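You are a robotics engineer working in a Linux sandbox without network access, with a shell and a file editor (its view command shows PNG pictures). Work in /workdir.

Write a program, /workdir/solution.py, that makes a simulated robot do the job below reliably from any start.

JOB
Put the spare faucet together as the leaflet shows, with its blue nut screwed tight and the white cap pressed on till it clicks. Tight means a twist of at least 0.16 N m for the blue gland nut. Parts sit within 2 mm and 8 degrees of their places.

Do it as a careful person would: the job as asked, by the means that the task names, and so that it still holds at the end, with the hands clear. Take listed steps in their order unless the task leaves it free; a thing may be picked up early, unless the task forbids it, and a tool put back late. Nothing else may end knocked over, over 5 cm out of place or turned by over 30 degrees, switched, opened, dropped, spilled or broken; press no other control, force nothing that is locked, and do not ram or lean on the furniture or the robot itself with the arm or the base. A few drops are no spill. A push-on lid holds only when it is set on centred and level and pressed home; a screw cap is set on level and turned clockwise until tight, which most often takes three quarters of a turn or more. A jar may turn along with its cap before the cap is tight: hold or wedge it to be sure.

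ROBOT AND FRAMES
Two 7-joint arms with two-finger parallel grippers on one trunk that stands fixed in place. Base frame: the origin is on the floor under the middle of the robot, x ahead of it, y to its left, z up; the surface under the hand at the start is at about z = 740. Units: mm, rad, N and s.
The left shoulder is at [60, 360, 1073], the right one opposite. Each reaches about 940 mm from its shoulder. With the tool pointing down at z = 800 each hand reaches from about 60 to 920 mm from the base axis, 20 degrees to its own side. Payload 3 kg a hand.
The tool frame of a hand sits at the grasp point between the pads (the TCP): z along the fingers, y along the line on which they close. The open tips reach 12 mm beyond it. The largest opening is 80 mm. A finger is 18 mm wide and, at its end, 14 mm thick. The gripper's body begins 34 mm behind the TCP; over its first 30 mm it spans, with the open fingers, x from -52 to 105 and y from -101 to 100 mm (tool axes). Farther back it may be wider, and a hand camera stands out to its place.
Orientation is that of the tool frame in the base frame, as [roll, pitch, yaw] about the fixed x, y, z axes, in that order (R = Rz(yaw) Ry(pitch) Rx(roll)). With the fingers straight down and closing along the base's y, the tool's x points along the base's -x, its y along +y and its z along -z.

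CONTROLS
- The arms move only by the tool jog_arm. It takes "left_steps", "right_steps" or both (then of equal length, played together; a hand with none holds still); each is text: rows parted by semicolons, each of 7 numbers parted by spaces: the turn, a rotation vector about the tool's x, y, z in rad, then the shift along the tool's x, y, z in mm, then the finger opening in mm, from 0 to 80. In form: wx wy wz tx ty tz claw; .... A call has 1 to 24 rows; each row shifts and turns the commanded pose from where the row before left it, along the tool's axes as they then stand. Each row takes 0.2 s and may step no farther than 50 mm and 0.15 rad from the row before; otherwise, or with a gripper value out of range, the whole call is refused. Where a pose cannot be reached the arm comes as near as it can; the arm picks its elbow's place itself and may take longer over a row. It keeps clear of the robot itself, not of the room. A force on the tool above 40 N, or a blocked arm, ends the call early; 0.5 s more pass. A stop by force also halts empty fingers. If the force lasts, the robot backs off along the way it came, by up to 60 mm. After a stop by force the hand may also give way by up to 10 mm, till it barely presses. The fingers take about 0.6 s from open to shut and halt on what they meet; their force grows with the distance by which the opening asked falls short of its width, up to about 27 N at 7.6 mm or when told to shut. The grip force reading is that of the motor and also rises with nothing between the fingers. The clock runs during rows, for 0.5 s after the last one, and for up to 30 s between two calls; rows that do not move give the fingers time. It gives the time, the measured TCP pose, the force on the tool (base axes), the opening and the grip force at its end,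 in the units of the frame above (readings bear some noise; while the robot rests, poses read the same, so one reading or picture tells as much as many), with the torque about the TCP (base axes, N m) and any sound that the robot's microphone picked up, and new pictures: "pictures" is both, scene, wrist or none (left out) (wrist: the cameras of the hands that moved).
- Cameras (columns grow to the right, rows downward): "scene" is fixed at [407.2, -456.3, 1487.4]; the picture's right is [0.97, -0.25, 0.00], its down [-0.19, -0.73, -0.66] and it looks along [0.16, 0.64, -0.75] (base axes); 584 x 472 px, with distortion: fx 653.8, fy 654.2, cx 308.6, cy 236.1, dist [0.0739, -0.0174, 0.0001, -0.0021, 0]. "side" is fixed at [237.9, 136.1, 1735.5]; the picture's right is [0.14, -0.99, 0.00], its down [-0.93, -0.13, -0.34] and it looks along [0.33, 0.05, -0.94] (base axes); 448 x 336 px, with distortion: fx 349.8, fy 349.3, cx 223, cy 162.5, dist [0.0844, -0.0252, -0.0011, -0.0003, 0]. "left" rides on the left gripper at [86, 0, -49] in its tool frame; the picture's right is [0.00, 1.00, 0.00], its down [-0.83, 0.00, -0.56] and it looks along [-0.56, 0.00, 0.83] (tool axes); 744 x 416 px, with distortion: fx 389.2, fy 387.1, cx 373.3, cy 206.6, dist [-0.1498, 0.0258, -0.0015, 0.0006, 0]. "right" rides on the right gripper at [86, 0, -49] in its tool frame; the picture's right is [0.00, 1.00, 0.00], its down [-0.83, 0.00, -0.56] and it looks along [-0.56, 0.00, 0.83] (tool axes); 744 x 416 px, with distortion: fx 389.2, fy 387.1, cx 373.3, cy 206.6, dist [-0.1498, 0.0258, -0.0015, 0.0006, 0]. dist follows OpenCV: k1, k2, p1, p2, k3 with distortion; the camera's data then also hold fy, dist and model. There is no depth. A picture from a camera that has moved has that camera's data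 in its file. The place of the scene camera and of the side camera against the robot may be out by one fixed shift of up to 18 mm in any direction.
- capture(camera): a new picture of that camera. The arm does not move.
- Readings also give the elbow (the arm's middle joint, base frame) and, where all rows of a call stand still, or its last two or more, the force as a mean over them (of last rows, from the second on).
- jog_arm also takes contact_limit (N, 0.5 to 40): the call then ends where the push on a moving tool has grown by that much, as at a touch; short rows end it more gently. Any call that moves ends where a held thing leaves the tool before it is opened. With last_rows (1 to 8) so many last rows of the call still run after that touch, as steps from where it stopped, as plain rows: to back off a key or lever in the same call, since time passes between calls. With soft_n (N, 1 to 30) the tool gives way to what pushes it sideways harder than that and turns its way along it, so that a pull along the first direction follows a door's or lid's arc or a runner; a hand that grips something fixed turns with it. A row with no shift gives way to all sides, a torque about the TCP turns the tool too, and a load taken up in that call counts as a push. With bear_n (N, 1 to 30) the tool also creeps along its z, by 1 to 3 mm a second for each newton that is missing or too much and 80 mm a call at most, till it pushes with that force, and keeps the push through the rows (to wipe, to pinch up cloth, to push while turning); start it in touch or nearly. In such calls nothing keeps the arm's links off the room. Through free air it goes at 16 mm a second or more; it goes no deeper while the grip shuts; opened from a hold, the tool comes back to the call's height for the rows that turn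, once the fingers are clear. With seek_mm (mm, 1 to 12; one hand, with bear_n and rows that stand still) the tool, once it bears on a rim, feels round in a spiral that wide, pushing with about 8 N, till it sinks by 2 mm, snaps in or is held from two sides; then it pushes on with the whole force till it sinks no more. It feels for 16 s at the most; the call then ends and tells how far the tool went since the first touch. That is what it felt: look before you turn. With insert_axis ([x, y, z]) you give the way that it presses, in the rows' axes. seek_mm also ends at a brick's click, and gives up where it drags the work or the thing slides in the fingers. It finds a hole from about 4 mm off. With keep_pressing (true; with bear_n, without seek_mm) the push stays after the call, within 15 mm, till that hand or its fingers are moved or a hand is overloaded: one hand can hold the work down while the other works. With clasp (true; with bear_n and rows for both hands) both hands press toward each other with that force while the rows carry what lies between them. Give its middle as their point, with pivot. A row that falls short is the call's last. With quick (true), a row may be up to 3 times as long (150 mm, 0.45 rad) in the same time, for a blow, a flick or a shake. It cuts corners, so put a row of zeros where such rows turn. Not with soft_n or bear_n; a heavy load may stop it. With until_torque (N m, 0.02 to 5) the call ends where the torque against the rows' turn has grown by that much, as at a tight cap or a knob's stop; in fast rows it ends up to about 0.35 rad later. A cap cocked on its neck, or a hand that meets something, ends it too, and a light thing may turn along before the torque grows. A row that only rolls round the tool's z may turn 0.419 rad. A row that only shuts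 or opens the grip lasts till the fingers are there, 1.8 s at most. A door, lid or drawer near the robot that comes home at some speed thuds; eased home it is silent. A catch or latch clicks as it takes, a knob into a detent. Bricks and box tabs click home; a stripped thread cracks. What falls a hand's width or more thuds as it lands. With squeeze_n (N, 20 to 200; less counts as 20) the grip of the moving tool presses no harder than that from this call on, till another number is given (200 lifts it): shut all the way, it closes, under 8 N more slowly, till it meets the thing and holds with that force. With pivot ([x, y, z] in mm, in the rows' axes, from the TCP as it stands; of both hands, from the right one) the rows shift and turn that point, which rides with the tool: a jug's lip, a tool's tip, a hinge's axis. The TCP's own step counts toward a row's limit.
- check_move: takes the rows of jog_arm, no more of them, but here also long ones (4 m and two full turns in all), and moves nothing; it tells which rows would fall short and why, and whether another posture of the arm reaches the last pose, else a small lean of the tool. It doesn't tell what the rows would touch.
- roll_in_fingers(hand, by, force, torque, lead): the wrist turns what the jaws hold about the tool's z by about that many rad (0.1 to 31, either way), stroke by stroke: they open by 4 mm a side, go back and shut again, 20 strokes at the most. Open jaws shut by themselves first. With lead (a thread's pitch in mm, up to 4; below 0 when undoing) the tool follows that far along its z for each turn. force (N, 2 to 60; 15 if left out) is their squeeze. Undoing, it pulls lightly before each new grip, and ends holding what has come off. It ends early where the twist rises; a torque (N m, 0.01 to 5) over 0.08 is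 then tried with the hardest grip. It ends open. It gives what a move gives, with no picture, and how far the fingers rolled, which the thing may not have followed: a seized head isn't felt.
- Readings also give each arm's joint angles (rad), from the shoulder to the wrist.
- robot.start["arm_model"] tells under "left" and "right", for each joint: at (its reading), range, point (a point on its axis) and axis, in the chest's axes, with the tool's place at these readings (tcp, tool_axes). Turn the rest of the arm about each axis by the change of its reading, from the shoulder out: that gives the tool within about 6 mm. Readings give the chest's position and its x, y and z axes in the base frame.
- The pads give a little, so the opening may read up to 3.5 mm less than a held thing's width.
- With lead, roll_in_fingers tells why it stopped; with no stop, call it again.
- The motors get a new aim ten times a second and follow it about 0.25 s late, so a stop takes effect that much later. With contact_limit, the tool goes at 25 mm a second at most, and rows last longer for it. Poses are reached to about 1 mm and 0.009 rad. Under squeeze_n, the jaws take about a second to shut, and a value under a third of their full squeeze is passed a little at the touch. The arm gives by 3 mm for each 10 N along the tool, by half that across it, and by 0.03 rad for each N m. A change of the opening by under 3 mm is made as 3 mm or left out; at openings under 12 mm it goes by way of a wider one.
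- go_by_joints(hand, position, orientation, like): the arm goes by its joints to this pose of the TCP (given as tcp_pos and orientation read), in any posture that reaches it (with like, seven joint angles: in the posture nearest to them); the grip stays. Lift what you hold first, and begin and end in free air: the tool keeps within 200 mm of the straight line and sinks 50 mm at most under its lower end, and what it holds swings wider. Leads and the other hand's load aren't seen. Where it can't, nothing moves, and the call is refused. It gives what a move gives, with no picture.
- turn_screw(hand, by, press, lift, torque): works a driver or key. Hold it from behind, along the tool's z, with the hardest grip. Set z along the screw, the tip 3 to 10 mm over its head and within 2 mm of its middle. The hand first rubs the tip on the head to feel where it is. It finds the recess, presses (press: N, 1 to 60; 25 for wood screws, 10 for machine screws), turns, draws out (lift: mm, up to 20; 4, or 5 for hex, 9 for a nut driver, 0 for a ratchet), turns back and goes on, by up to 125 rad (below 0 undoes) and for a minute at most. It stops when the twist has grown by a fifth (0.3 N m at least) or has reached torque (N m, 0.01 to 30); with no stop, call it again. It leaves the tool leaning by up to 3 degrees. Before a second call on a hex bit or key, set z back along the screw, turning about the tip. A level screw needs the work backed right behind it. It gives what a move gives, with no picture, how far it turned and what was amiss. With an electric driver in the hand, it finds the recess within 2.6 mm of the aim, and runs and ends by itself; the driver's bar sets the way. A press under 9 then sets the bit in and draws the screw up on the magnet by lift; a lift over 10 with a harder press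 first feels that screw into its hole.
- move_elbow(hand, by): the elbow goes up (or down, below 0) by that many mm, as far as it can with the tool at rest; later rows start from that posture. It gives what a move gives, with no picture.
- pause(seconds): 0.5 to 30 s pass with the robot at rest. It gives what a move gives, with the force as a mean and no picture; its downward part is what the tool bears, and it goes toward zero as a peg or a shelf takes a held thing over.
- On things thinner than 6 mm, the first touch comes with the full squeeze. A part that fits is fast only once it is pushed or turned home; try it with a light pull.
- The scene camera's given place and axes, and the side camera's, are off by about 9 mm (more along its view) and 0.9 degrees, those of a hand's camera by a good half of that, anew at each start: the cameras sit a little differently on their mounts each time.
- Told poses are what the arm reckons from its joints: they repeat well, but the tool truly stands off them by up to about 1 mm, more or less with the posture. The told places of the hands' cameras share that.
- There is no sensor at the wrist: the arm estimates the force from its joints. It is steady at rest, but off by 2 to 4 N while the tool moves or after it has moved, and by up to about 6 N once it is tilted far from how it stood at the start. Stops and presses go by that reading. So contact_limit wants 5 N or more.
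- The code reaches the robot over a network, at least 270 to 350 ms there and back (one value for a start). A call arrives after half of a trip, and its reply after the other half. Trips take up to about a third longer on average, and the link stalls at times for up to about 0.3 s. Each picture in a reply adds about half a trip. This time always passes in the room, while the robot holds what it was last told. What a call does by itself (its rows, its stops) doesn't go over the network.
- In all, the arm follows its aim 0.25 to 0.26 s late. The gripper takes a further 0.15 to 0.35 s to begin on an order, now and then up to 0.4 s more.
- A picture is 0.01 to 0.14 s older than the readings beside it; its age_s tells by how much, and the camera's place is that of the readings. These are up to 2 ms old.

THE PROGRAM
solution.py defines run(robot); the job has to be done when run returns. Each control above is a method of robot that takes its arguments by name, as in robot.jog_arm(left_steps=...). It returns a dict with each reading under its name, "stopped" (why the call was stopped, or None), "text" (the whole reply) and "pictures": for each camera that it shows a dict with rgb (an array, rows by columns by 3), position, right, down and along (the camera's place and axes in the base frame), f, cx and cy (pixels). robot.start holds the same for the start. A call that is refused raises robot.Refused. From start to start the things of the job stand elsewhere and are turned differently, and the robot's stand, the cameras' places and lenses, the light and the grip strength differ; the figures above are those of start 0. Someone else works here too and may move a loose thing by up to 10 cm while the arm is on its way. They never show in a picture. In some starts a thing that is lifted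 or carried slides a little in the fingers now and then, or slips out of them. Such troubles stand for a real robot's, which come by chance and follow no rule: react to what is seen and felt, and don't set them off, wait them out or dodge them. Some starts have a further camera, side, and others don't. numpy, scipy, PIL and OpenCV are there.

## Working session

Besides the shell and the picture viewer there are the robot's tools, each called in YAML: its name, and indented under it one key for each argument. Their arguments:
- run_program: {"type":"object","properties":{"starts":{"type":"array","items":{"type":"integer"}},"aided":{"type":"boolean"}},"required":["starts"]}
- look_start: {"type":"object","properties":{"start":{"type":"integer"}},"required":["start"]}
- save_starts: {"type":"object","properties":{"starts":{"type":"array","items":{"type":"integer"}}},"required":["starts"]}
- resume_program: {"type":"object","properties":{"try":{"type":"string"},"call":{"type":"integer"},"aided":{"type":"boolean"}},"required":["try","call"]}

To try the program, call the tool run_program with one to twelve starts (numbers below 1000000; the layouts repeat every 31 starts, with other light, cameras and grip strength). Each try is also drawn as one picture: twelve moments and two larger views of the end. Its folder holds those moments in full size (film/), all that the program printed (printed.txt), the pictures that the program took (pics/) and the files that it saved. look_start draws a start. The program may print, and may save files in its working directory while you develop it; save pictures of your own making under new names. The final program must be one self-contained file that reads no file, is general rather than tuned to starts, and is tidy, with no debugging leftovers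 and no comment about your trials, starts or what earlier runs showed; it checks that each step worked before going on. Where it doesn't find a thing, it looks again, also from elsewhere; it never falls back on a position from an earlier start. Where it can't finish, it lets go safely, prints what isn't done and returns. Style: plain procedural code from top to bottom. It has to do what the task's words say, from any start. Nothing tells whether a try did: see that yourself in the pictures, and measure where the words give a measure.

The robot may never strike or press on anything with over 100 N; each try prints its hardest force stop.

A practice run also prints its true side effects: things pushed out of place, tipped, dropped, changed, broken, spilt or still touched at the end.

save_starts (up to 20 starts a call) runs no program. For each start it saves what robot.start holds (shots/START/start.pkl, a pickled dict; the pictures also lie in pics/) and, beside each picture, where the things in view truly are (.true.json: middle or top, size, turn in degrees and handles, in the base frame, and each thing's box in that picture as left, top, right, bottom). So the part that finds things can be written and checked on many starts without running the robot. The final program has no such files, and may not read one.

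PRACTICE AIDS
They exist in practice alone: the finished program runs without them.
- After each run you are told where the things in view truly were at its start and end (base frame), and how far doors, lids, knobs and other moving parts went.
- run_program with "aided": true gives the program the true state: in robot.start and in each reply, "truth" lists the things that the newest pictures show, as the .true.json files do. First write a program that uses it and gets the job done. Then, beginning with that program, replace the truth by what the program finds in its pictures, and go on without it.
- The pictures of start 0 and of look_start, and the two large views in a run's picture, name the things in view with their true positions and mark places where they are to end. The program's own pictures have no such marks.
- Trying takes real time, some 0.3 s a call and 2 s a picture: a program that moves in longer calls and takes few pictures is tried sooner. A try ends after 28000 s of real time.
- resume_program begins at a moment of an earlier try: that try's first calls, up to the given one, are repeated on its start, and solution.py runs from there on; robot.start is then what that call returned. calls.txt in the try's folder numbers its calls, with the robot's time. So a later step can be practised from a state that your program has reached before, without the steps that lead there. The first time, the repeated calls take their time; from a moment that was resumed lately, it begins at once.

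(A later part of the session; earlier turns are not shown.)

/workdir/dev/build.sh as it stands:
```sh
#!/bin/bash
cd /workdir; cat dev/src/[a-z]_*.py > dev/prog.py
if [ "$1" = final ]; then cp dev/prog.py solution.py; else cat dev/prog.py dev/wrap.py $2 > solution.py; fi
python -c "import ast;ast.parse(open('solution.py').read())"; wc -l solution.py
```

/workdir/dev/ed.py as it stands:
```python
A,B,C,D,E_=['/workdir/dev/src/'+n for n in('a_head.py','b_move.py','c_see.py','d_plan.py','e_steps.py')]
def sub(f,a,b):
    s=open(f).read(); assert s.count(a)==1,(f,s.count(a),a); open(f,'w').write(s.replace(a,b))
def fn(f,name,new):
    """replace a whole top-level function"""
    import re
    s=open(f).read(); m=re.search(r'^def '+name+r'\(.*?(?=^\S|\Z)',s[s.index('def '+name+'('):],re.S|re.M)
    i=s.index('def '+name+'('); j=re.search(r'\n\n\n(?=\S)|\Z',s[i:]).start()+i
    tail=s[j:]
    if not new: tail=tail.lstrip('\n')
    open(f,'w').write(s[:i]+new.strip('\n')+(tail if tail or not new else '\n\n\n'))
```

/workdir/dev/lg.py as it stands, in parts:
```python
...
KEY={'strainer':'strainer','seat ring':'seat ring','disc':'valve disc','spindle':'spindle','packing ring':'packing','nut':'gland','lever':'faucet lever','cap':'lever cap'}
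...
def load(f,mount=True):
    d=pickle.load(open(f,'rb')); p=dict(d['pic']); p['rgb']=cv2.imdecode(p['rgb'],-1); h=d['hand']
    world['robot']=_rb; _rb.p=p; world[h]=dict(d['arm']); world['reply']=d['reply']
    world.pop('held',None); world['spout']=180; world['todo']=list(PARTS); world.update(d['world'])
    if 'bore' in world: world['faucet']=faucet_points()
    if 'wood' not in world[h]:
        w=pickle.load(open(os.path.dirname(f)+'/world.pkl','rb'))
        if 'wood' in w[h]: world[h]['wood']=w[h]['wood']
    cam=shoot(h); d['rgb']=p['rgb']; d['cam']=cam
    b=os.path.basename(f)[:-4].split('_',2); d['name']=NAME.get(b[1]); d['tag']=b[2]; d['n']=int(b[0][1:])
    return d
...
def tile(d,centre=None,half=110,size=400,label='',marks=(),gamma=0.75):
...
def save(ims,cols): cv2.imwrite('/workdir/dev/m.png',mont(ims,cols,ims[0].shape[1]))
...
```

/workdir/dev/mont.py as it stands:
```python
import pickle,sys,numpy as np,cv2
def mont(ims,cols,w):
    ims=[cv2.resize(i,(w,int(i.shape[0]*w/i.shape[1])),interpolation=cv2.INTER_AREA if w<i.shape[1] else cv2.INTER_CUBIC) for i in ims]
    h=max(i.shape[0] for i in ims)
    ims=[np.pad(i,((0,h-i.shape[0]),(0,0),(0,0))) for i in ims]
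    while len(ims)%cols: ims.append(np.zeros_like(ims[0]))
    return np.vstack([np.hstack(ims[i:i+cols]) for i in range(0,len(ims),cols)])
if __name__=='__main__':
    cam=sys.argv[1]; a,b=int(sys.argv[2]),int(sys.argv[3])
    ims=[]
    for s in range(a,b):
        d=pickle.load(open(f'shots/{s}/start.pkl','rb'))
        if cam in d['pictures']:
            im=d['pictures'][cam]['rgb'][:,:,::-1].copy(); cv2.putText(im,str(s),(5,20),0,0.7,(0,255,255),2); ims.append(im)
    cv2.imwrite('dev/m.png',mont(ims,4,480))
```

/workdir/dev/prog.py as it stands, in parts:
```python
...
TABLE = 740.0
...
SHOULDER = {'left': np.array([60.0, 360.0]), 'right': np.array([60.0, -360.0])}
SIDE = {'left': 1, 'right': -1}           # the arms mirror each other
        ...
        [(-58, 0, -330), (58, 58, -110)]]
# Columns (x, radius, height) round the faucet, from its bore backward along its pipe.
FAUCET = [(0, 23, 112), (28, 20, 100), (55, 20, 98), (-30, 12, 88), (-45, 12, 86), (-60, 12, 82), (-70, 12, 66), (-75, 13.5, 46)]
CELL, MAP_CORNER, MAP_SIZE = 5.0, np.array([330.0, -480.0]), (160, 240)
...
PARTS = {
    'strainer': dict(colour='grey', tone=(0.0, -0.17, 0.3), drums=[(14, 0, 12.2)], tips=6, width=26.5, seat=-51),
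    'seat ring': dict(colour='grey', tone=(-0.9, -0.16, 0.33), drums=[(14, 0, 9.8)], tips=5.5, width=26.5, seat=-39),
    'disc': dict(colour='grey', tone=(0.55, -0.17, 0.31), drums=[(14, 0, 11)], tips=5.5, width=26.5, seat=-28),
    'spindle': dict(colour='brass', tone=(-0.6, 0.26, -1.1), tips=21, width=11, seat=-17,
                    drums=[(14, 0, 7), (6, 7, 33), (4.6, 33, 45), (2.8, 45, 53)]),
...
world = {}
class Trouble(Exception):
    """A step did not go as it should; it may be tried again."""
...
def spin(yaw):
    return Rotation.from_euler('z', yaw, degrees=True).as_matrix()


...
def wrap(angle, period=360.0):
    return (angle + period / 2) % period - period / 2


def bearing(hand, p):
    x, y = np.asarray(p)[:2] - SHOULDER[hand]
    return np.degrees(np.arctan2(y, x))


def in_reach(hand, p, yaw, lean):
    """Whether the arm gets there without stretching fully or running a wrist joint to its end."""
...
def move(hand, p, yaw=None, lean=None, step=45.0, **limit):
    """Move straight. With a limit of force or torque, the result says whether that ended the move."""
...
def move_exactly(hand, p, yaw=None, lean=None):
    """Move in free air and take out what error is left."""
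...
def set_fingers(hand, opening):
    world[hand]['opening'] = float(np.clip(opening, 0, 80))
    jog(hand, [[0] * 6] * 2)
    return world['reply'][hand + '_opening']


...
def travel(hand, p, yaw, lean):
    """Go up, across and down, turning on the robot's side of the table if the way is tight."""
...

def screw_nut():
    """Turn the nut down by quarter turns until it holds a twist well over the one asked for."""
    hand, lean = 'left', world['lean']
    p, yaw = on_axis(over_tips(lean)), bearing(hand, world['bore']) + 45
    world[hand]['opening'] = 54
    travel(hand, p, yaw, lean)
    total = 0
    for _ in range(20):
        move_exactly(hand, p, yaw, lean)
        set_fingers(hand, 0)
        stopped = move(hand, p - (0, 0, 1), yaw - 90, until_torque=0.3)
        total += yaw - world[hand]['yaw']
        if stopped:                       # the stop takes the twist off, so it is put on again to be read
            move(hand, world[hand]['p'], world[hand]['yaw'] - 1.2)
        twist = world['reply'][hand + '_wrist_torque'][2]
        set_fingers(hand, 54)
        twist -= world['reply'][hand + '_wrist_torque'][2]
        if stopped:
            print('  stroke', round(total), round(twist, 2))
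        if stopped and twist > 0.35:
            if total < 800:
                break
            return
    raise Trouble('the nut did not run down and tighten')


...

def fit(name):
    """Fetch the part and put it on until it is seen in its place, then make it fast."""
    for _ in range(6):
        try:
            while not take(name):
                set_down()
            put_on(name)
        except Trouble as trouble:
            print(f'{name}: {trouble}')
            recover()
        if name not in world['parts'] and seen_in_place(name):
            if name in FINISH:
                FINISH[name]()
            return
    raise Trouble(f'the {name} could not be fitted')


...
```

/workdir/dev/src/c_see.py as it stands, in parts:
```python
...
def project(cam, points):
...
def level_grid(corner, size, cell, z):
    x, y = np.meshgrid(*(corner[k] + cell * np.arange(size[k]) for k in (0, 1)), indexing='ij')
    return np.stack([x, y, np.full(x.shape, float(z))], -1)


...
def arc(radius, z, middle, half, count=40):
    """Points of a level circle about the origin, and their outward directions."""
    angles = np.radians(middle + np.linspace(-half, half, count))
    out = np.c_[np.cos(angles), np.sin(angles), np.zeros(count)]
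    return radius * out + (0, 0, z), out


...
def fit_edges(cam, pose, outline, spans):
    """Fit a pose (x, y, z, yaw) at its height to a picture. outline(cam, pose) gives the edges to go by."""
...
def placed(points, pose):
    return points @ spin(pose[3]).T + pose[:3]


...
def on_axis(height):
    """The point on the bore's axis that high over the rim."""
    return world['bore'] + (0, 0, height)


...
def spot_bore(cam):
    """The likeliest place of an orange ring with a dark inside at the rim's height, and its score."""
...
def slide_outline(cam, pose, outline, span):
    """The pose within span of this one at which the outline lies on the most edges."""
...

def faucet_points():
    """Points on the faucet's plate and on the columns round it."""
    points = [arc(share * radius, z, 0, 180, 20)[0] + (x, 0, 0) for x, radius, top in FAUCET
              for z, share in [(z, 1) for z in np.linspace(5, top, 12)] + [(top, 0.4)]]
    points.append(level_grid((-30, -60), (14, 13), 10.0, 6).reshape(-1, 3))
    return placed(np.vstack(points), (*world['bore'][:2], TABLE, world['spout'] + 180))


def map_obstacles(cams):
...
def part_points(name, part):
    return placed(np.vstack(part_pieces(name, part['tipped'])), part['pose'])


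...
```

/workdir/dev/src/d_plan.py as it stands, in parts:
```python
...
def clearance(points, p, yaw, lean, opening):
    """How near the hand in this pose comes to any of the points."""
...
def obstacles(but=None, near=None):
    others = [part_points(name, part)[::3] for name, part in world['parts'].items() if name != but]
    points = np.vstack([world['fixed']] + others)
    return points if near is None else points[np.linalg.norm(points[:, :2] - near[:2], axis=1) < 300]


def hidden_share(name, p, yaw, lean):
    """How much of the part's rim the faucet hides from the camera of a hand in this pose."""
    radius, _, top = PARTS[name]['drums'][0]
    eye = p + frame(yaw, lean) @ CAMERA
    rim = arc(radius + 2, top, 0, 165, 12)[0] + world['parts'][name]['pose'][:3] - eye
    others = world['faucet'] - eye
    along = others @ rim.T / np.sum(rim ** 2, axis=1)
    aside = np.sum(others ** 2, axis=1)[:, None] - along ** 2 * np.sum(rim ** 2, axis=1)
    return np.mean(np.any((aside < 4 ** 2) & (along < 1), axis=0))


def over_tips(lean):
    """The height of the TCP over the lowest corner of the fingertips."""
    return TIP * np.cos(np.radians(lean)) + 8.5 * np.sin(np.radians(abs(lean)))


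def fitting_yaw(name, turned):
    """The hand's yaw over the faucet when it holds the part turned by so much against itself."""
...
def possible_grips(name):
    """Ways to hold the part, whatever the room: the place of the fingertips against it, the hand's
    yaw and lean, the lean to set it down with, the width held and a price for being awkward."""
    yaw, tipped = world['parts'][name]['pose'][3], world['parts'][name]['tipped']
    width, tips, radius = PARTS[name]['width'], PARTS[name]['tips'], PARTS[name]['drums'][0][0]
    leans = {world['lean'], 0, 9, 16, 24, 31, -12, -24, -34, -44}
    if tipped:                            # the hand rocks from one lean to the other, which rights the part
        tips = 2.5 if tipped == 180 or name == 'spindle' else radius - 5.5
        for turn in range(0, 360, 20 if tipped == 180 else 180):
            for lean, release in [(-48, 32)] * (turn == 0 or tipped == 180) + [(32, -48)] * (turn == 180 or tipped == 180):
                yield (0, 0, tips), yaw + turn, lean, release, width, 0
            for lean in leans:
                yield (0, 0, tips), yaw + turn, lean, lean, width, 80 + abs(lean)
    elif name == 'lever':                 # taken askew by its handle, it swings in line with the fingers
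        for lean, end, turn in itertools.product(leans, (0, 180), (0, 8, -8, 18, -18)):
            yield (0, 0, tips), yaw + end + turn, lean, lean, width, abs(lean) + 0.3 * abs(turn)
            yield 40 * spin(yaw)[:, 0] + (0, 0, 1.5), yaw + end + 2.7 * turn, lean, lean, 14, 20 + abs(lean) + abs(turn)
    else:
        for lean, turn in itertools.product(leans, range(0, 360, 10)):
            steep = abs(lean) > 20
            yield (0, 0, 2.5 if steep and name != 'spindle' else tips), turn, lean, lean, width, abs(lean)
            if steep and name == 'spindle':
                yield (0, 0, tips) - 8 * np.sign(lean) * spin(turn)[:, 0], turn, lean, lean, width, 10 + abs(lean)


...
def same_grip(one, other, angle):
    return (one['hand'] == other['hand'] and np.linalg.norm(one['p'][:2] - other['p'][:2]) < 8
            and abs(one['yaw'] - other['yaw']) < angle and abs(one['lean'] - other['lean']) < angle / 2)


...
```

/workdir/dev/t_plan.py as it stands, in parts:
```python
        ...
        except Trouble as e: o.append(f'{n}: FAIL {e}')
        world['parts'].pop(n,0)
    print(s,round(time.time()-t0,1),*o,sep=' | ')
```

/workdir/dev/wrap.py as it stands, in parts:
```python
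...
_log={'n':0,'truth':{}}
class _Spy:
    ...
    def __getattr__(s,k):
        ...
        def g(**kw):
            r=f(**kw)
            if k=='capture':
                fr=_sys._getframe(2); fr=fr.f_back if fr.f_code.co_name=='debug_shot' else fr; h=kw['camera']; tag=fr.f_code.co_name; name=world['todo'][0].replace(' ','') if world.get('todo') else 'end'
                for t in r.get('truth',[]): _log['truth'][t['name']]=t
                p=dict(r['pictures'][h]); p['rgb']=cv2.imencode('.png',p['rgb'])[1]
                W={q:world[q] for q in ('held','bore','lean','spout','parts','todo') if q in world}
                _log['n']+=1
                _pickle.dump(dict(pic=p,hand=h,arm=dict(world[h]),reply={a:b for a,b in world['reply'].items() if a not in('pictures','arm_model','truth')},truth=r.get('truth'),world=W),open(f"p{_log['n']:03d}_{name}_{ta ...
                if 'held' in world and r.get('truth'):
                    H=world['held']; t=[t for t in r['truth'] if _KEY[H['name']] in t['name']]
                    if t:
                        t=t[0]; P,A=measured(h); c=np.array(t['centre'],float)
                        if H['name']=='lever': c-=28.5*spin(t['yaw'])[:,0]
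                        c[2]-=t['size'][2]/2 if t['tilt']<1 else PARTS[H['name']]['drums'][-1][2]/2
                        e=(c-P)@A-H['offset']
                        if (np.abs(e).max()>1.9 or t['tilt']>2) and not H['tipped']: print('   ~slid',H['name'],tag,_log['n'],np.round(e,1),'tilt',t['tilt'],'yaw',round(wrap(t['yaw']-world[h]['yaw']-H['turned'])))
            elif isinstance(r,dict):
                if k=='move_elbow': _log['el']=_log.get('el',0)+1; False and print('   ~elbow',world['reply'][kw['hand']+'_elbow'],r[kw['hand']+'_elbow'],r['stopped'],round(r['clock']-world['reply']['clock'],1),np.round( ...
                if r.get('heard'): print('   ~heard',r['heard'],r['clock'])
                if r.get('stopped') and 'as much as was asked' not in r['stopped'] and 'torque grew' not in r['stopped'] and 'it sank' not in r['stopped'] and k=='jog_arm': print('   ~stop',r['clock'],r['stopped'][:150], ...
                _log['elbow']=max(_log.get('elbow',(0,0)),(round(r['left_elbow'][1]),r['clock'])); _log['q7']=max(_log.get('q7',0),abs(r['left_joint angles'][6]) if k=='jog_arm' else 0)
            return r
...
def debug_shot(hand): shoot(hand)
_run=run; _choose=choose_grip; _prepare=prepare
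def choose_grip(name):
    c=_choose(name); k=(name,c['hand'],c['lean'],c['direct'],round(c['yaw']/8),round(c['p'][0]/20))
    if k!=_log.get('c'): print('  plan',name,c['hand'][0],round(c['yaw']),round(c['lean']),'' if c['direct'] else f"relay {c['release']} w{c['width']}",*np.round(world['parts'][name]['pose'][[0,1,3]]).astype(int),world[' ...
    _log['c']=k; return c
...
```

View /workdir/dev/m.png

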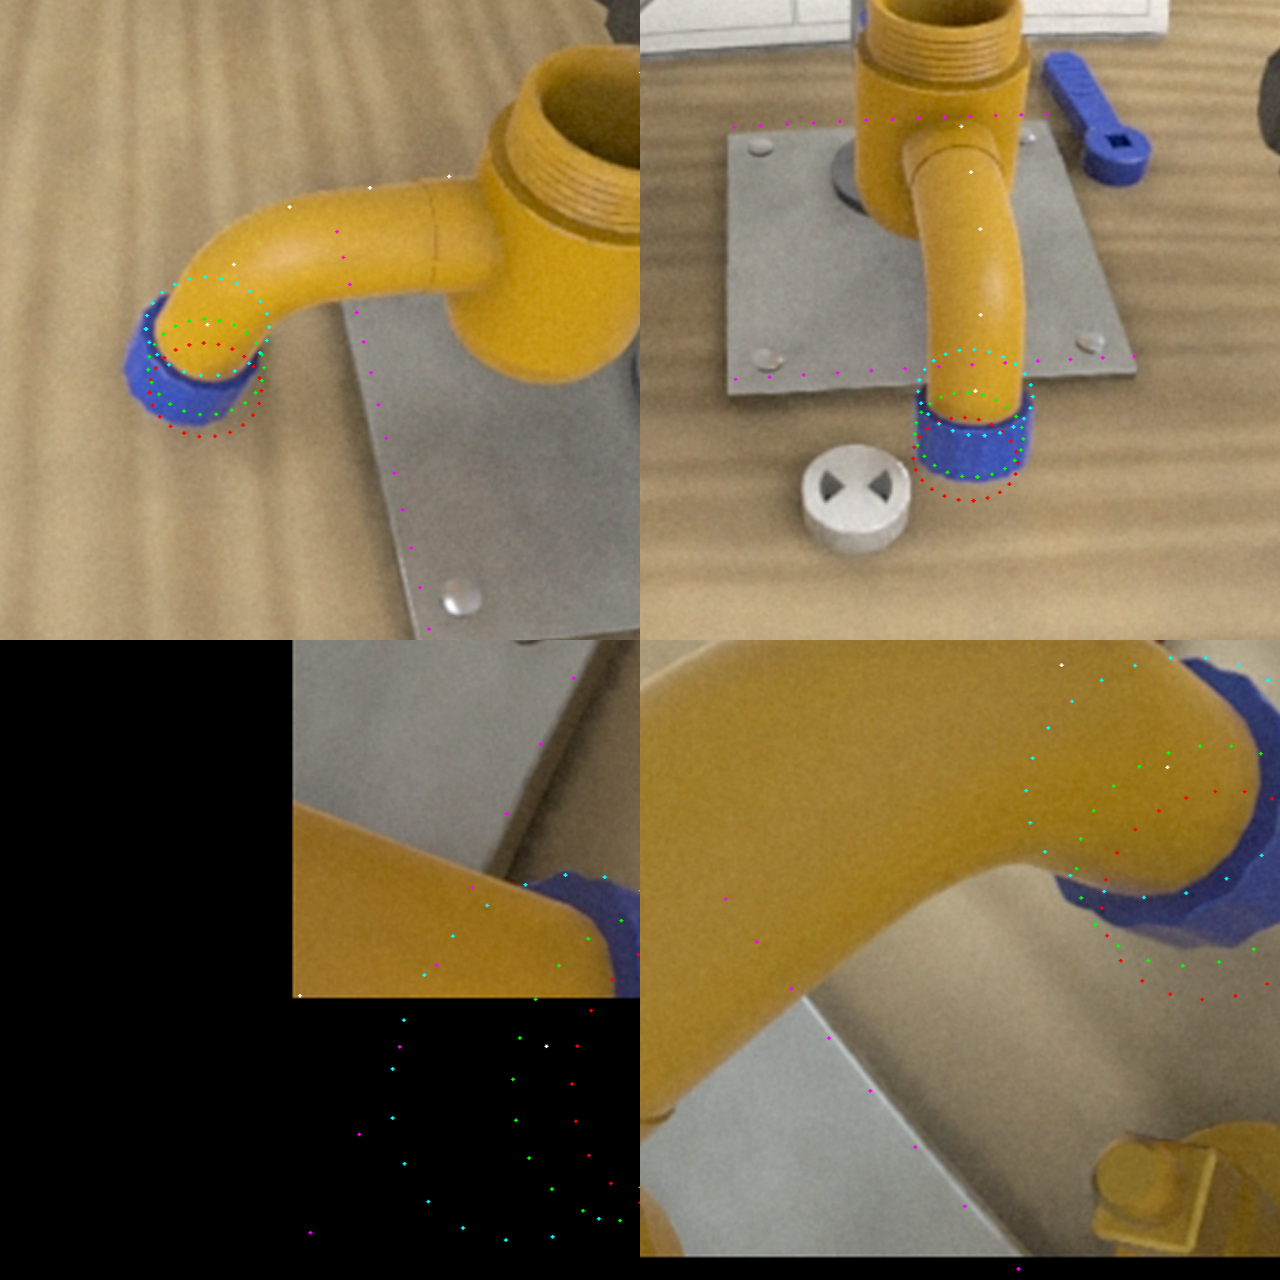

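```bash
cd /workdir; cat > /tmp/e.py <<'EOF'
import sys; sys.path.insert(0,'/workdir/dev')
from ed import *
sub(A,'''# Columns (x, radius, height) round the faucet, from its bore backward along its pipe.
FAUCET = [(0, 23, 112), (28, 20, 100), (55, 20, 98), (-30, 12, 88), (-45, 12, 86), (-60, 12, 82), (-70, 12, 66), (-75, 13.5, 46)]''',
'''# Domed columns (x, radius, height) round the faucet, from its nozzle to its stand; the bore is at x = 0.
FAUCET = [(-77, 14.5, 54), (-69, 11.5, 67), (-60, 11.5, 79), (-50, 11.5, 84), (-40, 11.5, 86), (-30, 11.5, 87),
          (0, 23, 117), (28, 20, 100), (55, 20, 100)]''')
fn(C,'faucet_points','''
def faucet_points():
    """Points on the faucet's plate and on the columns round it."""
    points = [arc(share * radius, z, 0, 171, 20)[0] + (x, 0, 0) for x, radius, top in FAUCET
              for z, share in [(z, 1) for z in np.linspace(5, top - radius, 9)] + [(top - radius / 2, 0.87), (top - 1, 0.4)]]
    points.append(level_grid((-31, -60), (27, 25), 5.0, 5).reshape(-1, 3))
    return placed(np.vstack(points), (*world['bore'][:2], TABLE, world['spout'] + 180))
''')
EOF
python /tmp/e.py; dev/build.sh; cat > /tmp/t.py <<'EOF'
import sys,time; sys.path.insert(0,'dev')
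from lg import *
L=pickle.load(open('dev/layouts.pkl','rb')); Bo=pickle.load(open('dev/bores.pkl','rb'))
s=6; name='disc'
world.clear(); world.update(bore=np.array([*Bo[s],845.]),spout=180,parts={},lean=0.,failed=[])
world['fixed']=world['faucet']=faucet_points()
for n,k in list(KEY.items())[2:]:
    t=[t for m,t in L[s].items() if k in m][0]; c=np.array(t['centre'][:2],float)
    if n=='lever': c-=28.5*spin(t['yaw'])[:2,0]
    world['parts'][n]=dict(pose=np.r_[c,740,t['yaw']],tipped=0)
P=world['parts'][name]['pose']; print(P,Bo[s]); pts=obstacles(name,P)
yaws=[*range(-130,-10,10),*range(60,170,10)]
print('   ',*[f'{y:5d}' for y in yaws])
for back in (0,5):
  for lean in (31,24,16,-24,-34,-44,-50):
    o=[]
    for y in yaws:
        p=P[:3]+(0,0,2+over_tips(lean))-back*np.sign(lean)*spin(y)[:,0]; r=clearance(pts,p,y,lean,36.5)
        ok=''.join(h[0] for h in SHOULDER if any(in_reach(h,p,y+k,lean) for k in(-360,0,360)))
        o.append(f'{ok:>2s}{r:3.0f}' if r>0.5 else '    .')
    print(f'{lean:3d}',*o)
EOF
python /tmp/t.py
```

```text
1173 solution.py
[600.  97. 740. -95.] (670, 70)
     -130  -120  -110  -100   -90   -80   -70   -60   -50   -40   -30   -20    60    70    80    90   100   110   120   130   140   150   160
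 31     .     .     .     .     .     .     .     .     .     .     .     .     .     .     .     .     .     .     .     .     .     .     .
 24     .     .     .     .     .     .     .     .     .     .     .     .     .     .     .     .     .     .     .     .     .     .     .
 16     .     .     .     .     .     .     .     .     .     .     .     .     .     .     .     .     .     .     .     .     .     .     .
-24     .     .     .     .     .     .     .     .     .     .     .     .     .     .     .  r  2     .     .     .     .     .     .     .
-34     .     .     .     .     .     .     .     .     .     .     .     .     .     .     . lr  2     .     .     .     .     .     .     .
-44     .     .     .     .     .     .     .     .     .     .     .     .     .     .     .  l  1     .     .     .     .     .     .     .
-50     .     .     .     .     .     .     .     .     .     .     .     .     .     .     .  l  1     .     .     .     .     .     .     .
 31     .     .     .     .  l  1  l  3  l  1     .     .     .     .     .     .     .     .     .     .     .     .     .     .     .     .
 24     .     .     .     .     .     .     .     .     .     .     .     .     .     .     .     .     .     .     .     .     .     .     .
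 16     .     .     .     .     .     .     .     .     .     .     .     .     .     .     .     .     .     .     .     .     .     .     .
-24     .     .     .     .     .     .     .     .     .     .     .     .     .     .     . lr  6  r  4  r  1     .     .     .     .     .
-34     .     .     .     .     .     .     .     .     .     .     .     .     .     .     . lr  6  r  4  r  1     .     .     .     .     .
-44     .     .     .     .     .     .     .     .     .     .     .     .     .     .  l  1  l  6  r  3     .     .     .     .     .     .
-50     .     .     .     .     .     .     .     .     .     .     .     .     .     .  l  1  l  6     3  r  1     .     .     .     .     .
```

```bash
cd /workdir; sed -i 's/^P=world/F=world["fixed"]; x=F[:,0]-670; z=F[:,2]-740; keep=~((np.abs(F[:,1]-70)<24)\&(x<23)\&(z<np.interp(x,[-92,-64,-55,-25,-22],[28,28,52,60,42]))\&~((z==5)\&(x>-31.5))); world["fixed"]=F[keep]\nP=world/' /tmp/t.py; python /tmp/t.py
```

```text
[600.  97. 740. -95.] (670, 70)
     -130  -120  -110  -100   -90   -80   -70   -60   -50   -40   -30   -20    60    70    80    90   100   110   120   130   140   150   160
 31     .     .     .     .     .     .  l  1  l  1     .     .     .     .     .     .     .     .     .     .     .     .     .     .     .
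 24     .     .     .     .     .     .     .     .     .     .     .     .     .     .     .     .     .     .     .     .     .     .     .
 16     .     .     .     .     .     .     .     .     .     .     .     .     .     .     .     .     .     .     .     .     .     .     .
-24     .     .     .     .     .     .     .     .     .     .     .     .     .     .     .  r  2  r  5  r  3     .     .     .     .     .
-34     .     .     .     .     .     .     .     .     .     .     .     .     .     .     . lr  6  r  5  r  4  r  1     .     .     .     .
-44     .     .     .     .     .     .     .     .     .     .     .     .     .     .  l  2  l  6  r  5  r  6  r  3     .     .     .     .
-50     .     .     .     .     .     .     .     .     .     .     .     .     .     .  l  3  l  6     5  r  5  r  5  r  1     .     .     .
 31     .     .     .     .  l  1  l  3  l  5  l  5 lr  2     .     .     .     .     .     .     .     .     .     .     .     .     .     .
 24     .     .     .     .     .     .     .     .     .     .     .     .     .     .     .     .     .     .     .     .     .     .     .
 16     .     .     .     .     .     .     .     .     .     .     .     .     .     .     .     .     .     .     .     .     .     .     .
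-24     .     .     .     .     .     .     .     .     .     .     .     .     .     .     . lr  6  r  6  r  3  r  1     .     .     .     .
-34     .     .     .     .     .     .     .     .     .     .     .     .     .     .     . lr  6  r  6  r  7  r  6  r  2     .     .     .
-44     .     .     .     .     .     .     .     .     .     .     .     .     .     .  l  5  l  6  r  6  r  7  r  8  r  4  r  1     .     .
-50     .     .     .     .     .     .     .     .     .     .     .     .     .     .  l  5  l  6     6  r  7  r  9  r  6  r  2     .     .
```

```bash
cd /workdir; cat > /tmp/e.py <<'EOF'
import sys; sys.path.insert(0,'/workdir/dev')
from ed import *
sub(D,"leans = {world['lean'], 0, 9, 16, 24, 31, -12, -24, -34, -44}","leans = {world['lean'], 0, 9, 16, 24, 31, -12, -24, -34, -42, -49}")
sub(D,'''            steep = abs(lean) > 20
            yield (0, 0, 2.5 if steep and name != 'spindle' else tips), turn, lean, lean, width, abs(lean)
            if steep and name == 'spindle':
                yield (0, 0, tips) - 8 * np.sign(lean) * spin(turn)[:, 0], turn, lean, lean, width, 10 + abs(lean)
''','''            steep = abs(lean) > 20
            low = np.array([0, 0, 2 if steep and name != 'spindle' else tips])
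            for back in (0, 8 if name == 'spindle' else 5)[:1 + steep]:
                yield low - back * np.sign(lean) * spin(turn)[:, 0], turn, lean, lean, width, abs(lean) + 2 * back
''')
fn(D,'choose_grip','''
def reachable_grips(name):
    """The grips that a hand can reach, with their prices. A direct one takes the part straight on to the faucet."""
    part = world['parts'][name]
    for (tips, yaw, lean, release, width, price), hand in itertools.product(possible_grips(name), SHOULDER):
        p = part['pose'][:3] + tips + (0, 0, over_tips(lean))
        middle = bearing(hand, p) - 40 * SIDE[hand]
        yaw = middle + wrap(yaw - middle)
        if not in_reach(hand, p, yaw, lean):
            continue
        turned, usual = wrap(part['pose'][3] - yaw), width == PARTS[name]['width']
        final = fitting_yaw(name, turned)
        direct = (hand == 'left' and lean == world['lean'] and usual and not part['tipped']
                  and abs(final) <= 70 and in_reach(hand, on_axis(40), final, lean))
        grip = dict(hand=hand, p=p, yaw=yaw, lean=lean, release=release, width=width, direct=direct)
        price += (0.15 * abs(final) if direct else 100 + 15 * (hand == 'right')) + 0.1 * abs(yaw - bearing(hand, p))
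        price += 60 * sum(same_grip(grip, failed, 25) for failed in world['failed'])
        price -= 20 * same_grip(grip, dict(world[hand], hand=hand), 3)
        for gap, dearer in [(17, 0), (10, 25)]:
            yield price + dearer, dict(grip, opening=width + gap + (0 if usual else 0.7 * abs(wrap(turned, 180))))


def choose_grip(name):
    """The cheapest grip, with a price also on being short of room or of sight."""
    points, best, lowest = obstacles(name, world['parts'][name]['pose']), None, np.inf
    for price, grip in sorted(reachable_grips(name), key=lambda choice: choice[0]):
        if price >= lowest:
            break
        room = clearance(points, grip['p'], grip['yaw'], grip['lean'], grip['opening'])
        if room > 2.5:
            price += 3 * max(0, 20 - room) + 20 * max(0, 8 - room)
            price += 250 * hidden_share(name, grip['p'] + (0, 0, 40), grip['yaw'], grip['lean'])
            grip['room'] = room; grip['hid'] = hidden_share(name, grip['p'] + (0, 0, 40), grip['yaw'], grip['lean'])
            if price < lowest:
                best, lowest = grip, price
    if not best:
        del world['parts'][name]
        raise Trouble('no hand can get at it')
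    return best
''')
sub(D,"others = world['faucet'] - eye","others = world['faucet'][world['faucet'][:, 2] > TABLE + 28] - eye")
sub(D,"arc(radius + 2, top, 0, 165, 12)","arc(radius, top, 0, 165, 12)")
sub(E_,'''            fit(name)
            world['todo'].remove(name)
''','''            fit(name)
            world['todo'].remove(name)
            fitted = dict(pose=np.r_[on_axis(PARTS[name]['seat']), world['spout']], tipped=0)
            world['fixed'] = np.vstack([world['fixed'], part_points(name, fitted)[::2]])
''')
sub('/workdir/dev/t_plan.py',"        world['parts'].pop(n,0)","        world['parts'].pop(n,0); world['fixed']=np.vstack([world['fixed'],part_points(n,dict(pose=np.r_[on_axis(PARTS[n]['seat']),180],tipped=0))[::2]])")
sub('/workdir/dev/wrap.py',"""w{c['width']}",""","""w{c['width']}",f"r{c['room']:.0f}"*(c['room']<15),""")
EOF
python /tmp/e.py; sed -i 's/f"r{c\[.room.\]:.0f}"\*(c\[.room.\]<15)/f"r{c['"'"'room'"'"']:.0f}"*bool(c['"'"'room'"'"']<15)/' dev/wrap.py; dev/build.sh; python dev/t_plan.py $(seq 0 30)
```

```text
1185 solution.py
0 | 1.2 | lever:l -99 0 w14 o65 r5 h0.0
1 | 0.7 | lever:r 60 0 w22 o39 r24 h0.0
2 | 3.2 | spindle:l -80 24 w11 o28 r17 h0.0 | packing ring:l -90 -34 w26.5 o44 r11 h0.0 | lever:r 119 0 w14 o65 r8 h0.0
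3 | 1.0
4 | 1.6 | seat ring:l 50 31 w26.5 o44 r20 h0.0
5 | 2.6 | disc:l 30 0 w26.5 o44 r6 h0.0 | nut:l -10 31 w43.7 o61 r9 h0.0 out[-15.  26.] | cap:l 40 9 w17 o34 r30 h0.0
6 | 2.6 | disc:l -80 31 w26.5 o44 r3 h0.0 out[3. 5.] | lever:l -196 -12 w14 o46 r10 h0.0
7 | 0.7 | spindle:r 10 16 w11 o28 r60 h0.0
8 | 0.6
9 | 0.8 | spindle:l -30 9 w11 o28 r30 h0.0
10 | 0.7
11 | 0.7 | lever:r 75 0 w22 o39 r60 h0.0
12 | 0.9 | strainer:l -30 24 w26.5 o44 r19 h0.0 | spindle:l -40 9 w11 o28 r57 h0.0
13 | 0.9 | lever:l -45 16 w22 o39 r60 h0.0
14 | 1.2 | spindle:l -90 24 w11 o28 r14 h0.0
15 | 0.6
16 | 0.7 | packing ring:l 10 9 w26.5 o44 r23 h0.0 | lever:r 100 0 w22 o39 r20 h0.0
17 | 0.7 | disc:l 10 9 w26.5 o44 r29 h0.0 | lever:r 32 0 w22 o39 r60 h0.0
18 | 3.7 | disc:l 40 9 w26.5 o44 r8 h0.0 | packing ring:l -30 31 w26.5 o44 r9 h0.0 out[ 0. 12.] | lever:r 97 0 w22 o39 r60 h0.0
19 | 0.9
20 | 0.8
21 | 0.8 | lever:l -60 9 w22 o39 r43 h0.0
22 | 0.9
23 | 0.6 | strainer:l 0 9 w26.5 o44 r38 h0.0 | lever:r -16 0 w22 o39 r60 h0.0
24 | 0.8 | lever:r 0 0 w22 o39 r60 h0.0
25 | 2.0 | lever:l 68 0 w22 o39 r8 h0.0 | cap:l -50 31 w17 o34 r14 h0.0
26 | 1.2 | packing ring:l -30 24 w26.5 o44 r19 h0.0 | lever:r 64 0 w22 o39 r60 h0.0
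27 | 3.0 | strainer:l -130 0 w26.5 o44 r6 h0.1 | spindle:l -90 31 w11 o21 r7 h0.0 out[3. 5.] | packing ring:l 20 0 w26.5 o44 r9 h0.0
28 | 0.9 | packing ring:l 70 0 w26.5 o44 r9 h0.0 | nut:l -70 0 w43.7 o61 r7 h0.0
29 | 2.4 | seat ring:l -50 31 w26.5 o44 r12 h0.0 out[3. 5.] | spindle:l 70 16 w11 o28 r20 h0.0
30 | 1.3 | spindle:l -20 16 w11 o28 r12 h0.0 | lever:r 89 9 w22 o39 r38 h0.0
```

run_program:
  starts: [161,155,157,160]
  aided: true

```text
start 161: the program ran to its end; ended at 768 s after 482 calls; force stops 0; side effects: none; picture: runs/031_start161/film.png
truly, at the start (base frame, mm): steel strainer cup middle [561.0, -28.0, 746.0], turned 37.0 degrees; black seat ring middle [648.0, 299.0, 745.0], turned 174.0 degrees; white valve disc middle [600.0, 97.0, 745.0], turned -95.0 degrees; brass spindle middle [678.0, -119.0, 766.0], turned -39.0 degrees; red packing ring middle [713.0, 417.0, 745.0], turned -69.0 degrees; blue faucet lever middle [773.0, -7.0, 746.0], turned 6.0 degrees; blue gland nut middle [586.0, -191.0, 748.0], turned 122.0 degrees; white lever cap middle [505.0, 112.0, 746.0], turned 156.0 degrees; fan wheel middle [570.0, -460.0, 761.0], turned -90.0 degrees
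truly, at the end (base frame, mm): steel strainer cup middle [670.0, 70.0, 800.0], turned 117.0 degrees; black seat ring middle [670.0, 70.0, 811.0], turned -176.0 degrees; white valve disc middle [670.0, 70.0, 822.0], turned 91.0 degrees; brass spindle middle [670.0, 70.0, 854.0], turned -2.0 degrees; red packing ring middle [670.0, 70.0, 841.0], turned -79.0 degrees; blue faucet lever middle [773.0, -7.0, 746.0], turned 6.0 degrees; blue gland nut middle [670.0, 70.0, 844.0], turned 175.0 degrees; white lever cap middle [505.0, 112.0, 746.0], turned 156.0 degrees; fan wheel middle [570.0, -460.0, 761.0], turned -90.0 degrees
spout 179.5 20
prepared [669.55  70.2  845.  ] [ 0.7 -3.1 -3. ] lean 0.0 missing []
  plan strainer l -80 0   559 -27 0 
strainer short 0.7
  seen strainer 0.84 -0.84 [-0.7   0.11 -0.16]
  plan seat ring l -10 0   647 299 0 
seat ring short 0.2
  seen seat ring 1.0 -1.86 [-1.66 -0.04  0.27]
  plan disc l 90 -49 relay -49 w26.5 r3 598 95 0 
  out [ 6. 10.  0.]
  plan disc l 40 0   410 40 -44 
  plan disc l 40 0   410 40 -47 
disc short 0.7
  seen disc 0.98 -0.23 [-0.01 -0.09  0.26]
  plan spindle l -40 0   675 -118 0 
   look False 0.0 [ 680.3 -122.6  740.     0. ]
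  plan spindle r 20 0 relay 0.0 w11  757 -150 0 
  plan spindle r 20 0 relay 0.0 w11  761 -151 0 
  plan spindle l -40 0   410 40 29 
spindle short -0.2
  seen spindle 1.0 -0.9 [-0.79  0.2  -1.14]
  spindle high -1.2
  square 0 10.1
  square -25 9.8
  square 25 7.2
  plan packing ring l 10 0   712 417 0 
packing ring short -0.5
  seen packing ring 1.0 -0.81 [-0.77  0.78  0.13]
  plan nut l -50 0   584 -190 0 
nut short 0.8
  seen nut 1.0 -0.0 [-0.62 -0.62  1.27]
  stroke 1071 0.29
  stroke 1073 0.31
  stroke 1078 0.26
  stroke 1081 0.27
  stroke 1085 0.23
  stroke 1088 0.25
  stroke 1091 0.19
  stroke 1093 0.19
  stroke 1099 0.27
Not done: nut, lever, cap (the nut did not run down and tighten)
END 12 elbow (388, 768.0) q7 1.789 cpu 21 pics 57 todo ['nut', 'lever', 'cap']

start 155: the program ran to its end; ended at 744 s after 471 calls; force stops 0; side effects: none; picture: runs/031_start155/film.png
truly, at the start (base frame, mm): steel strainer cup middle [523.0, 339.0, 746.0], turned 26.0 degrees; black seat ring middle [761.0, 17.0, 745.0], turned -22.0 degrees; white valve disc middle [453.0, 209.0, 745.0], turned 14.0 degrees; brass spindle middle [549.0, -76.0, 766.0], turned 70.0 degrees; red packing ring middle [622.0, 95.0, 745.0], turned 74.0 degrees; blue faucet lever middle [670.0, 246.0, 746.0], turned 32.0 degrees; blue gland nut middle [587.0, 8.0, 748.0], turned 95.0 degrees; white lever cap middle [723.0, 469.0, 746.0], turned 109.0 degrees
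truly, at the end (base frame, mm): steel strainer cup middle [720.0, 170.0, 800.0], turned 30.0 degrees; black seat ring middle [721.0, 170.0, 811.0], turned 2.0 degrees; white valve disc middle [720.0, 170.0, 822.0], turned 91.0 degrees; red packing ring middle [720.0, 170.0, 841.0], turned 44.0 degrees; blue faucet lever middle [692.0, 170.0, 867.0], turned -180.0 degrees; blue gland nut middle [720.0, 170.0, 844.0], turned 126.0 degrees; white lever cap middle [720.0, 170.0, 880.0], turned 100.0 degrees; fan wheel middle [620.0, -360.0, 761.0], turned -90.0 degrees
spout 180.0 20
prepared [719.26 169.81 845.  ] [-0.9  4.5  2.4] lean 0.0 missing []
  plan strainer l 0 0   521 339 0 
   look False 0.13 [517.3 343.8 740.    0. ]
  plan strainer l 10 0   521 438 0 
strainer short -0.4
  seen strainer 0.77 -0.98 [-0.81  0.09 -0.11]
  plan seat ring l -30 0   759 17 0 
seat ring short 0.1
  seen seat ring 1.0 -1.75 [-1.5  -0.07  0.24]
  plan disc l -90 0   451 207 0 
disc short 1.4
  seen disc 1.0 -0.21 [ 0.02 -0.1   0.26]
  plan spindle l -40 0   547 -75 0 
spindle short -0.2
  seen spindle 1.0 -0.96 [-0.93  0.2  -1.09]
  spindle high -1.2
  square 0 7.5
  plan packing ring l 30 0   622 94 0 
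packing ring short -1.4
  seen packing ring 1.0 -0.73 [-0.73  0.77  0.14]
  plan nut l -30 0   587 8 0 
nut short 0.6
  seen nut 1.0 0.01 [-0.64 -0.66  1.31]
  stroke 1048 0.03
  stroke 1074 0.18
  stroke 1084 0.34
  stroke 1094 0.41
  plan lever l -99 0 relay 0.0 w14 r7 644 233 32 
   look True 0.65 [644.8 230.5 740.   32.3]
   ~slid lever take 51 [ 4.6  0.5 -0. ] tilt 0 yaw 0
  plan lever l 0 0   470 140 180 
   look False 0.69 [465.  139.9 740.  180.3]
  plan lever l 0 0   465 140 180 
lever short 0.2
lever -180.0 16.3
lever 179.5 17.2
  plan cap l 10 0   721 469 0 
   ~slid cap put_on 61 [-1.9  0.4 -0.1] tilt 0 yaw 109
cap short 0.6
   ~heard snap 723.4
  seen cap 1.0 1.34 [ 0.55 -0.17  0.32]
lever -180.0 16.3
END 13 elbow (424, 704.0) q7 1.602 cpu 17 pics 63 todo []

start 157: the program ran to its end; ended at 62 s after 36 calls; force stops 0; side effects: none; picture: runs/031_start157/film.png
truly, at the start (base frame, mm): steel strainer cup middle [643.0, 420.0, 746.0], turned 145.0 degrees; black seat ring middle [573.0, 287.0, 745.0], turned -80.0 degrees; white valve disc middle [704.0, 445.0, 745.0], turned -44.0 degrees; brass spindle middle [640.0, 163.0, 766.0], turned 53.0 degrees; red packing ring middle [641.0, 80.0, 745.0], turned -175.0 degrees; blue faucet lever middle [702.0, 22.0, 746.0], turned -12.0 degrees; blue gland nut middle [531.0, -85.0, 748.0], turned -169.0 degrees; white lever cap middle [716.0, 361.0, 746.0], turned 145.0 degrees; fan wheel middle [620.0, -410.0, 761.0], turned -90.0 degrees
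truly, at the end (base frame, mm): steel strainer cup middle [643.0, 420.0, 746.0], turned 145.0 degrees; black seat ring middle [573.0, 287.0, 745.0], turned -80.0 degrees; white valve disc middle [704.0, 445.0, 745.0], turned -44.0 degrees; brass spindle middle [640.0, 163.0, 766.0], turned 53.0 degrees; red packing ring middle [641.0, 80.0, 745.0], turned -175.0 degrees; blue faucet lever middle [702.0, 22.0, 746.0], turned -12.0 degrees; blue gland nut middle [531.0, -85.0, 748.0], turned -169.0 degrees; white lever cap middle [716.0, 361.0, 746.0], turned 145.0 degrees; fan wheel middle [620.0, -410.0, 761.0], turned -90.0 degrees
Not done: strainer, seat ring, disc, spindle, packing ring, nut, lever, cap (the bore was not seen well enough)
END 1 elbow (372, 61.7) q7 1.674 cpu 2 pics 12 todo ['strainer', 'seat ring', 'disc', 'spindle', 'packing ring', 'nut', 'lever', 'cap']

start 160: the program ran to its end; ended at 557 s after 378 calls; force stops 1, the hardest at 52 N; side effects: none; picture: runs/031_start160/film.png
truly, at the start (base frame, mm): steel strainer cup middle [823.0, 243.0, 746.0], turned -134.0 degrees; black seat ring middle [812.0, -145.0, 745.0], turned 96.0 degrees; white valve disc middle [653.0, -18.0, 745.0], turned 54.0 degrees; brass spindle middle [731.0, 195.0, 766.0], turned -15.0 degrees; red packing ring middle [594.0, 194.0, 745.0], turned -19.0 degrees; blue faucet lever middle [503.0, -67.0, 746.0], turned -109.0 degrees; blue gland nut middle [626.0, 74.0, 748.0], turned -63.0 degrees; white lever cap middle [736.0, -61.0, 746.0], turned -2.0 degrees; fan wheel middle [620.0, -460.0, 761.0], turned -90.0 degrees
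truly, at the end (base frame, mm): steel strainer cup middle [720.0, 70.0, 800.0], turned -113.0 degrees; black seat ring middle [720.0, 71.0, 811.0], turned 153.0 degrees; white valve disc middle [720.0, 71.0, 822.0], turned -91.0 degrees; brass spindle middle [720.0, 71.0, 854.0], turned -32.0 degrees; red packing ring middle [594.0, 194.0, 745.0], turned -19.0 degrees; blue faucet lever middle [503.0, -67.0, 746.0], turned -109.0 degrees; blue gland nut middle [626.0, 74.0, 748.0], turned -63.0 degrees; white lever cap middle [736.0, -61.0, 746.0], turned -2.0 degrees; fan wheel middle [620.0, -460.0, 761.0], turned -90.0 degrees
spout 180.0 20
prepared [719.78  70.28 845.  ] [-0.8  0.3  3.4] lean 0.0 missing ['seat ring', 'nut']
  plan strainer l -10 0   823 243 0 
strainer short 0.1
  seen strainer 0.88 -0.81 [-0.71  0.08 -0.11]
  plan seat ring r 20 0 relay 0.0 w26.5  812 -145 0 
  plan seat ring r 20 0 relay 0.0 w26.5  813 -143 0 
  plan seat ring r 20 0 relay 0.0 w26.5  816 -143 0 
   ~slid seat ring take 33 [ 3.6 -0.3 -0.5] tilt 0 yaw 96
   ~heard thud 227.7
   ~stop 227.7 stopped in row 5 (right hand): the held thing left the tool; the commanded pose is now the measured one [440.6, 350.2, 1079.6] 43.7
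seat ring: stopped in row 5 (right hand): the held thing left the tool; the commanded pose is now the measured one
  seen seat ring 0.25 -1.0 [-0.82  0.17 -0.45]
  plan seat ring r 20 0 relay 0.0 w26.5  783 -120 0 
  plan seat ring r 20 0 relay 0.0 w26.5  784 -118 0 
   ~slid seat ring take 45 [ 4.1 -0.3 -1.1] tilt 1 yaw 96
  plan seat ring l -30 0   470 100 28 
  plan seat ring l -30 0   466 97 0 
seat ring short 0.4
  seen seat ring 1.0 -1.82 [-1.66 -0.04  0.23]
  plan disc l 70 0   653 -18 0 
  plan disc l 70 0 relay 0.0 w26.5  653 -18 54 
  plan disc l 40 0   470 100 -48 
  plan disc l 40 0   469 99 -45 
disc short 0.3
  seen disc 1.0 -0.21 [-0.04 -0.09  0.26]
  plan spindle l -50 0   730 194 0 
  plan spindle l 10 0   818 195 0 
spindle short 1.6
  seen spindle 1.0 -0.9 [-0.81  0.21 -1.13]
  spindle high -1.4
   ~stop 546.2 stopped in row 1 (left hand): the force on the tool passed its limit at 52 N (the readings are from after the stop); the commanded pose is now the mea [723.0, 67.0, 887.9] 24.1
Not done: spindle, packing ring, nut, lever, cap (stopped in row 1 (left hand): the force on the tool passed its limit at 52 N (the readings are from after the stop); the commanded pose is now the measured one)
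END 12 elbow (400, 556.0) q7 1.745 cpu 16 pics 64 todo ['spindle', 'packing ring', 'nut', 'lever', 'cap']
```

```bash
cd /workdir; cat > /tmp/e.py <<'EOF'
import sys; sys.path.insert(0,'/workdir/dev')
from ed import *
W='/workdir/dev/wrap.py'
sub(W,"            r=f(**kw)\n","""            r=f(**kw); _log['call']=_log.get('call',0)+1
            if isinstance(r,dict) and 'left_tcp_pos' in r and k!='capture':
                h='right' if 'right_steps' in kw or kw.get('hand')=='right' else 'left'; fr=_sys._getframe(1); st=[]
                while fr and fr.f_code.co_name!='run': st.append(fr.f_code.co_name); fr=fr.f_back
                A=Rotation.from_euler('xyz',r[h+'_orientation']).as_matrix()
                open('log.txt','a').write(f"{_log['call']} {r['clock']} {'<'.join(st[1:5])} {h[0]} {r[h+'_tcp_pos']} y{np.degrees(np.arctan2(-A[0,1],A[1,1])):.1f} l{np.degrees(np.arcsin(-A[2,0])):.1f} F{r[h+'_contact_force']} Tz{r[h+'_wrist_torque'][2]} o{r[h+'_opening']} e{np.round(r[h+'_elbow']).astype(int)} { {a:b for a,b in kw.items() if 'steps' not in a} or ''} {r.get('heard') or ''} {(r.get('stopped') or '')[:110]}\\n")
""")
fn(E_,'screw_nut','''
def screw_nut():
    """Turn the nut down by quarter turns, until twice in a row it holds against more twist than is asked for."""
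    hand, lean = 'left', world['lean']
    p, yaw = on_axis(over_tips(lean)), bearing(hand, world['bore']) + 45
    world[hand]['opening'] = 54
    travel(hand, p, yaw, lean)
    total, held = 0, 0
    for _ in range(20):
        move_exactly(hand, p, yaw, lean)
        set_fingers(hand, 0)
        stopped = move(hand, p - (0, 0, 1), yaw - 90, until_torque=0.3)
        turned = yaw - world[hand]['yaw']
        total, held = total + turned, held + 1 if stopped and turned < 20 else 0
        set_fingers(hand, 54)
        if held == 2:
            break
    print('  nut', round(total), held)
    if held < 2 or total < 800:
        raise Trouble('the nut did not run down and tighten')
''')
EOF
python /tmp/e.py; dev/build.sh; cat > /tmp/t.py <<'EOF'
import sys; sys.path.insert(0,'dev')
from lg import *
ims=[]
W=None
for f in sorted(glob.glob('runs/031_start157/p0*'))[:12]:
    d=pickle.load(open(f,'rb'))
    if 'wood' not in d['arm']: continue
    d=load(f); cam=d['cam']
    if d['n']<=5: print(spot_bore(cam)); continue
    b=np.array([720,120,845,0.]); s=fit_edges(cam,slide_outline(cam,b,rim_outline,14),rim_outline,(4,2.5,2)); print(d['world']['bore'],s['pose'],s['quality'],s['edges'][2][:40].mean(),s['edges'][2][40:].mean(),world['left']['mount'])
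    ims.append(tile(d,centre=project(cam,b[:3]),half=25+8*(d['n']-5),size=450,marks=[(s['edges'][0][s['edges'][2]>0],(0,0,255))],gamma=1.6))
save(ims,4)
EOF
python /tmp/t.py
```

```text
1185 solution.py
(np.float32(0.5831877), array([720., 108., 845.]))
(np.float32(0.49937284), array([717., 113., 845.]))
(np.float32(0.39415342), array([714., 112., 845.]))
(np.float32(0.51821136), array([717., 114., 845.]))
[717. 114. 845.] [720.90077357 113.89044012 845.           0.        ] 0.6875 0.975 1.0 [0. 0. 0. 0. 0. 0.]
[717. 114. 845.] [723.55126034 114.58837627 845.           0.        ] 0.5125 1.0 1.0 [ 3.93408455e-03  9.25632172e-01 -2.05239075e+00 -2.20059668e-03
 -3.46603718e-04 -2.39751616e-04]
[717. 114. 845.] [722.04198828 117.29237183 845.           0.        ] 0.9375 1.0 0.975 [ 9.48017200e-02 -1.49903542e+00  2.88517031e+00 -9.53910808e-03
  1.17257747e-02  1.32759594e-03]
[717. 114. 845.] [716.50873491 119.26398595 845.           0.        ] 0.8375 1.0 0.975 [ 0.12898371 -1.81969317  3.25123911 -0.00715331  0.00669554  0.00946385]
[717. 114. 845.] [719.49417449 120.02520139 845.           0.        ] 0.85 1.0 0.975 [ 4.58645609 -2.54889927  2.55195018 -0.00802014  0.00726698  0.0088038 ]
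[717. 114. 845.] [720.25064959 120.12073097 845.           0.        ] 0.8625 1.0 0.95 [ 2.69831533e+00 -1.31322062e+00  2.05680874e+00 -5.11463533e-04
  1.53257326e-02 -7.92894883e-04]
[717. 114. 845.] [720.31704733 120.4748258  845.           0.        ] 0.875 1.0 0.925 [ 2.85207838e+00 -1.29816377e+00  2.18523006e+00 -4.16899995e-04
  1.45130287e-02 -8.74900095e-04]
```

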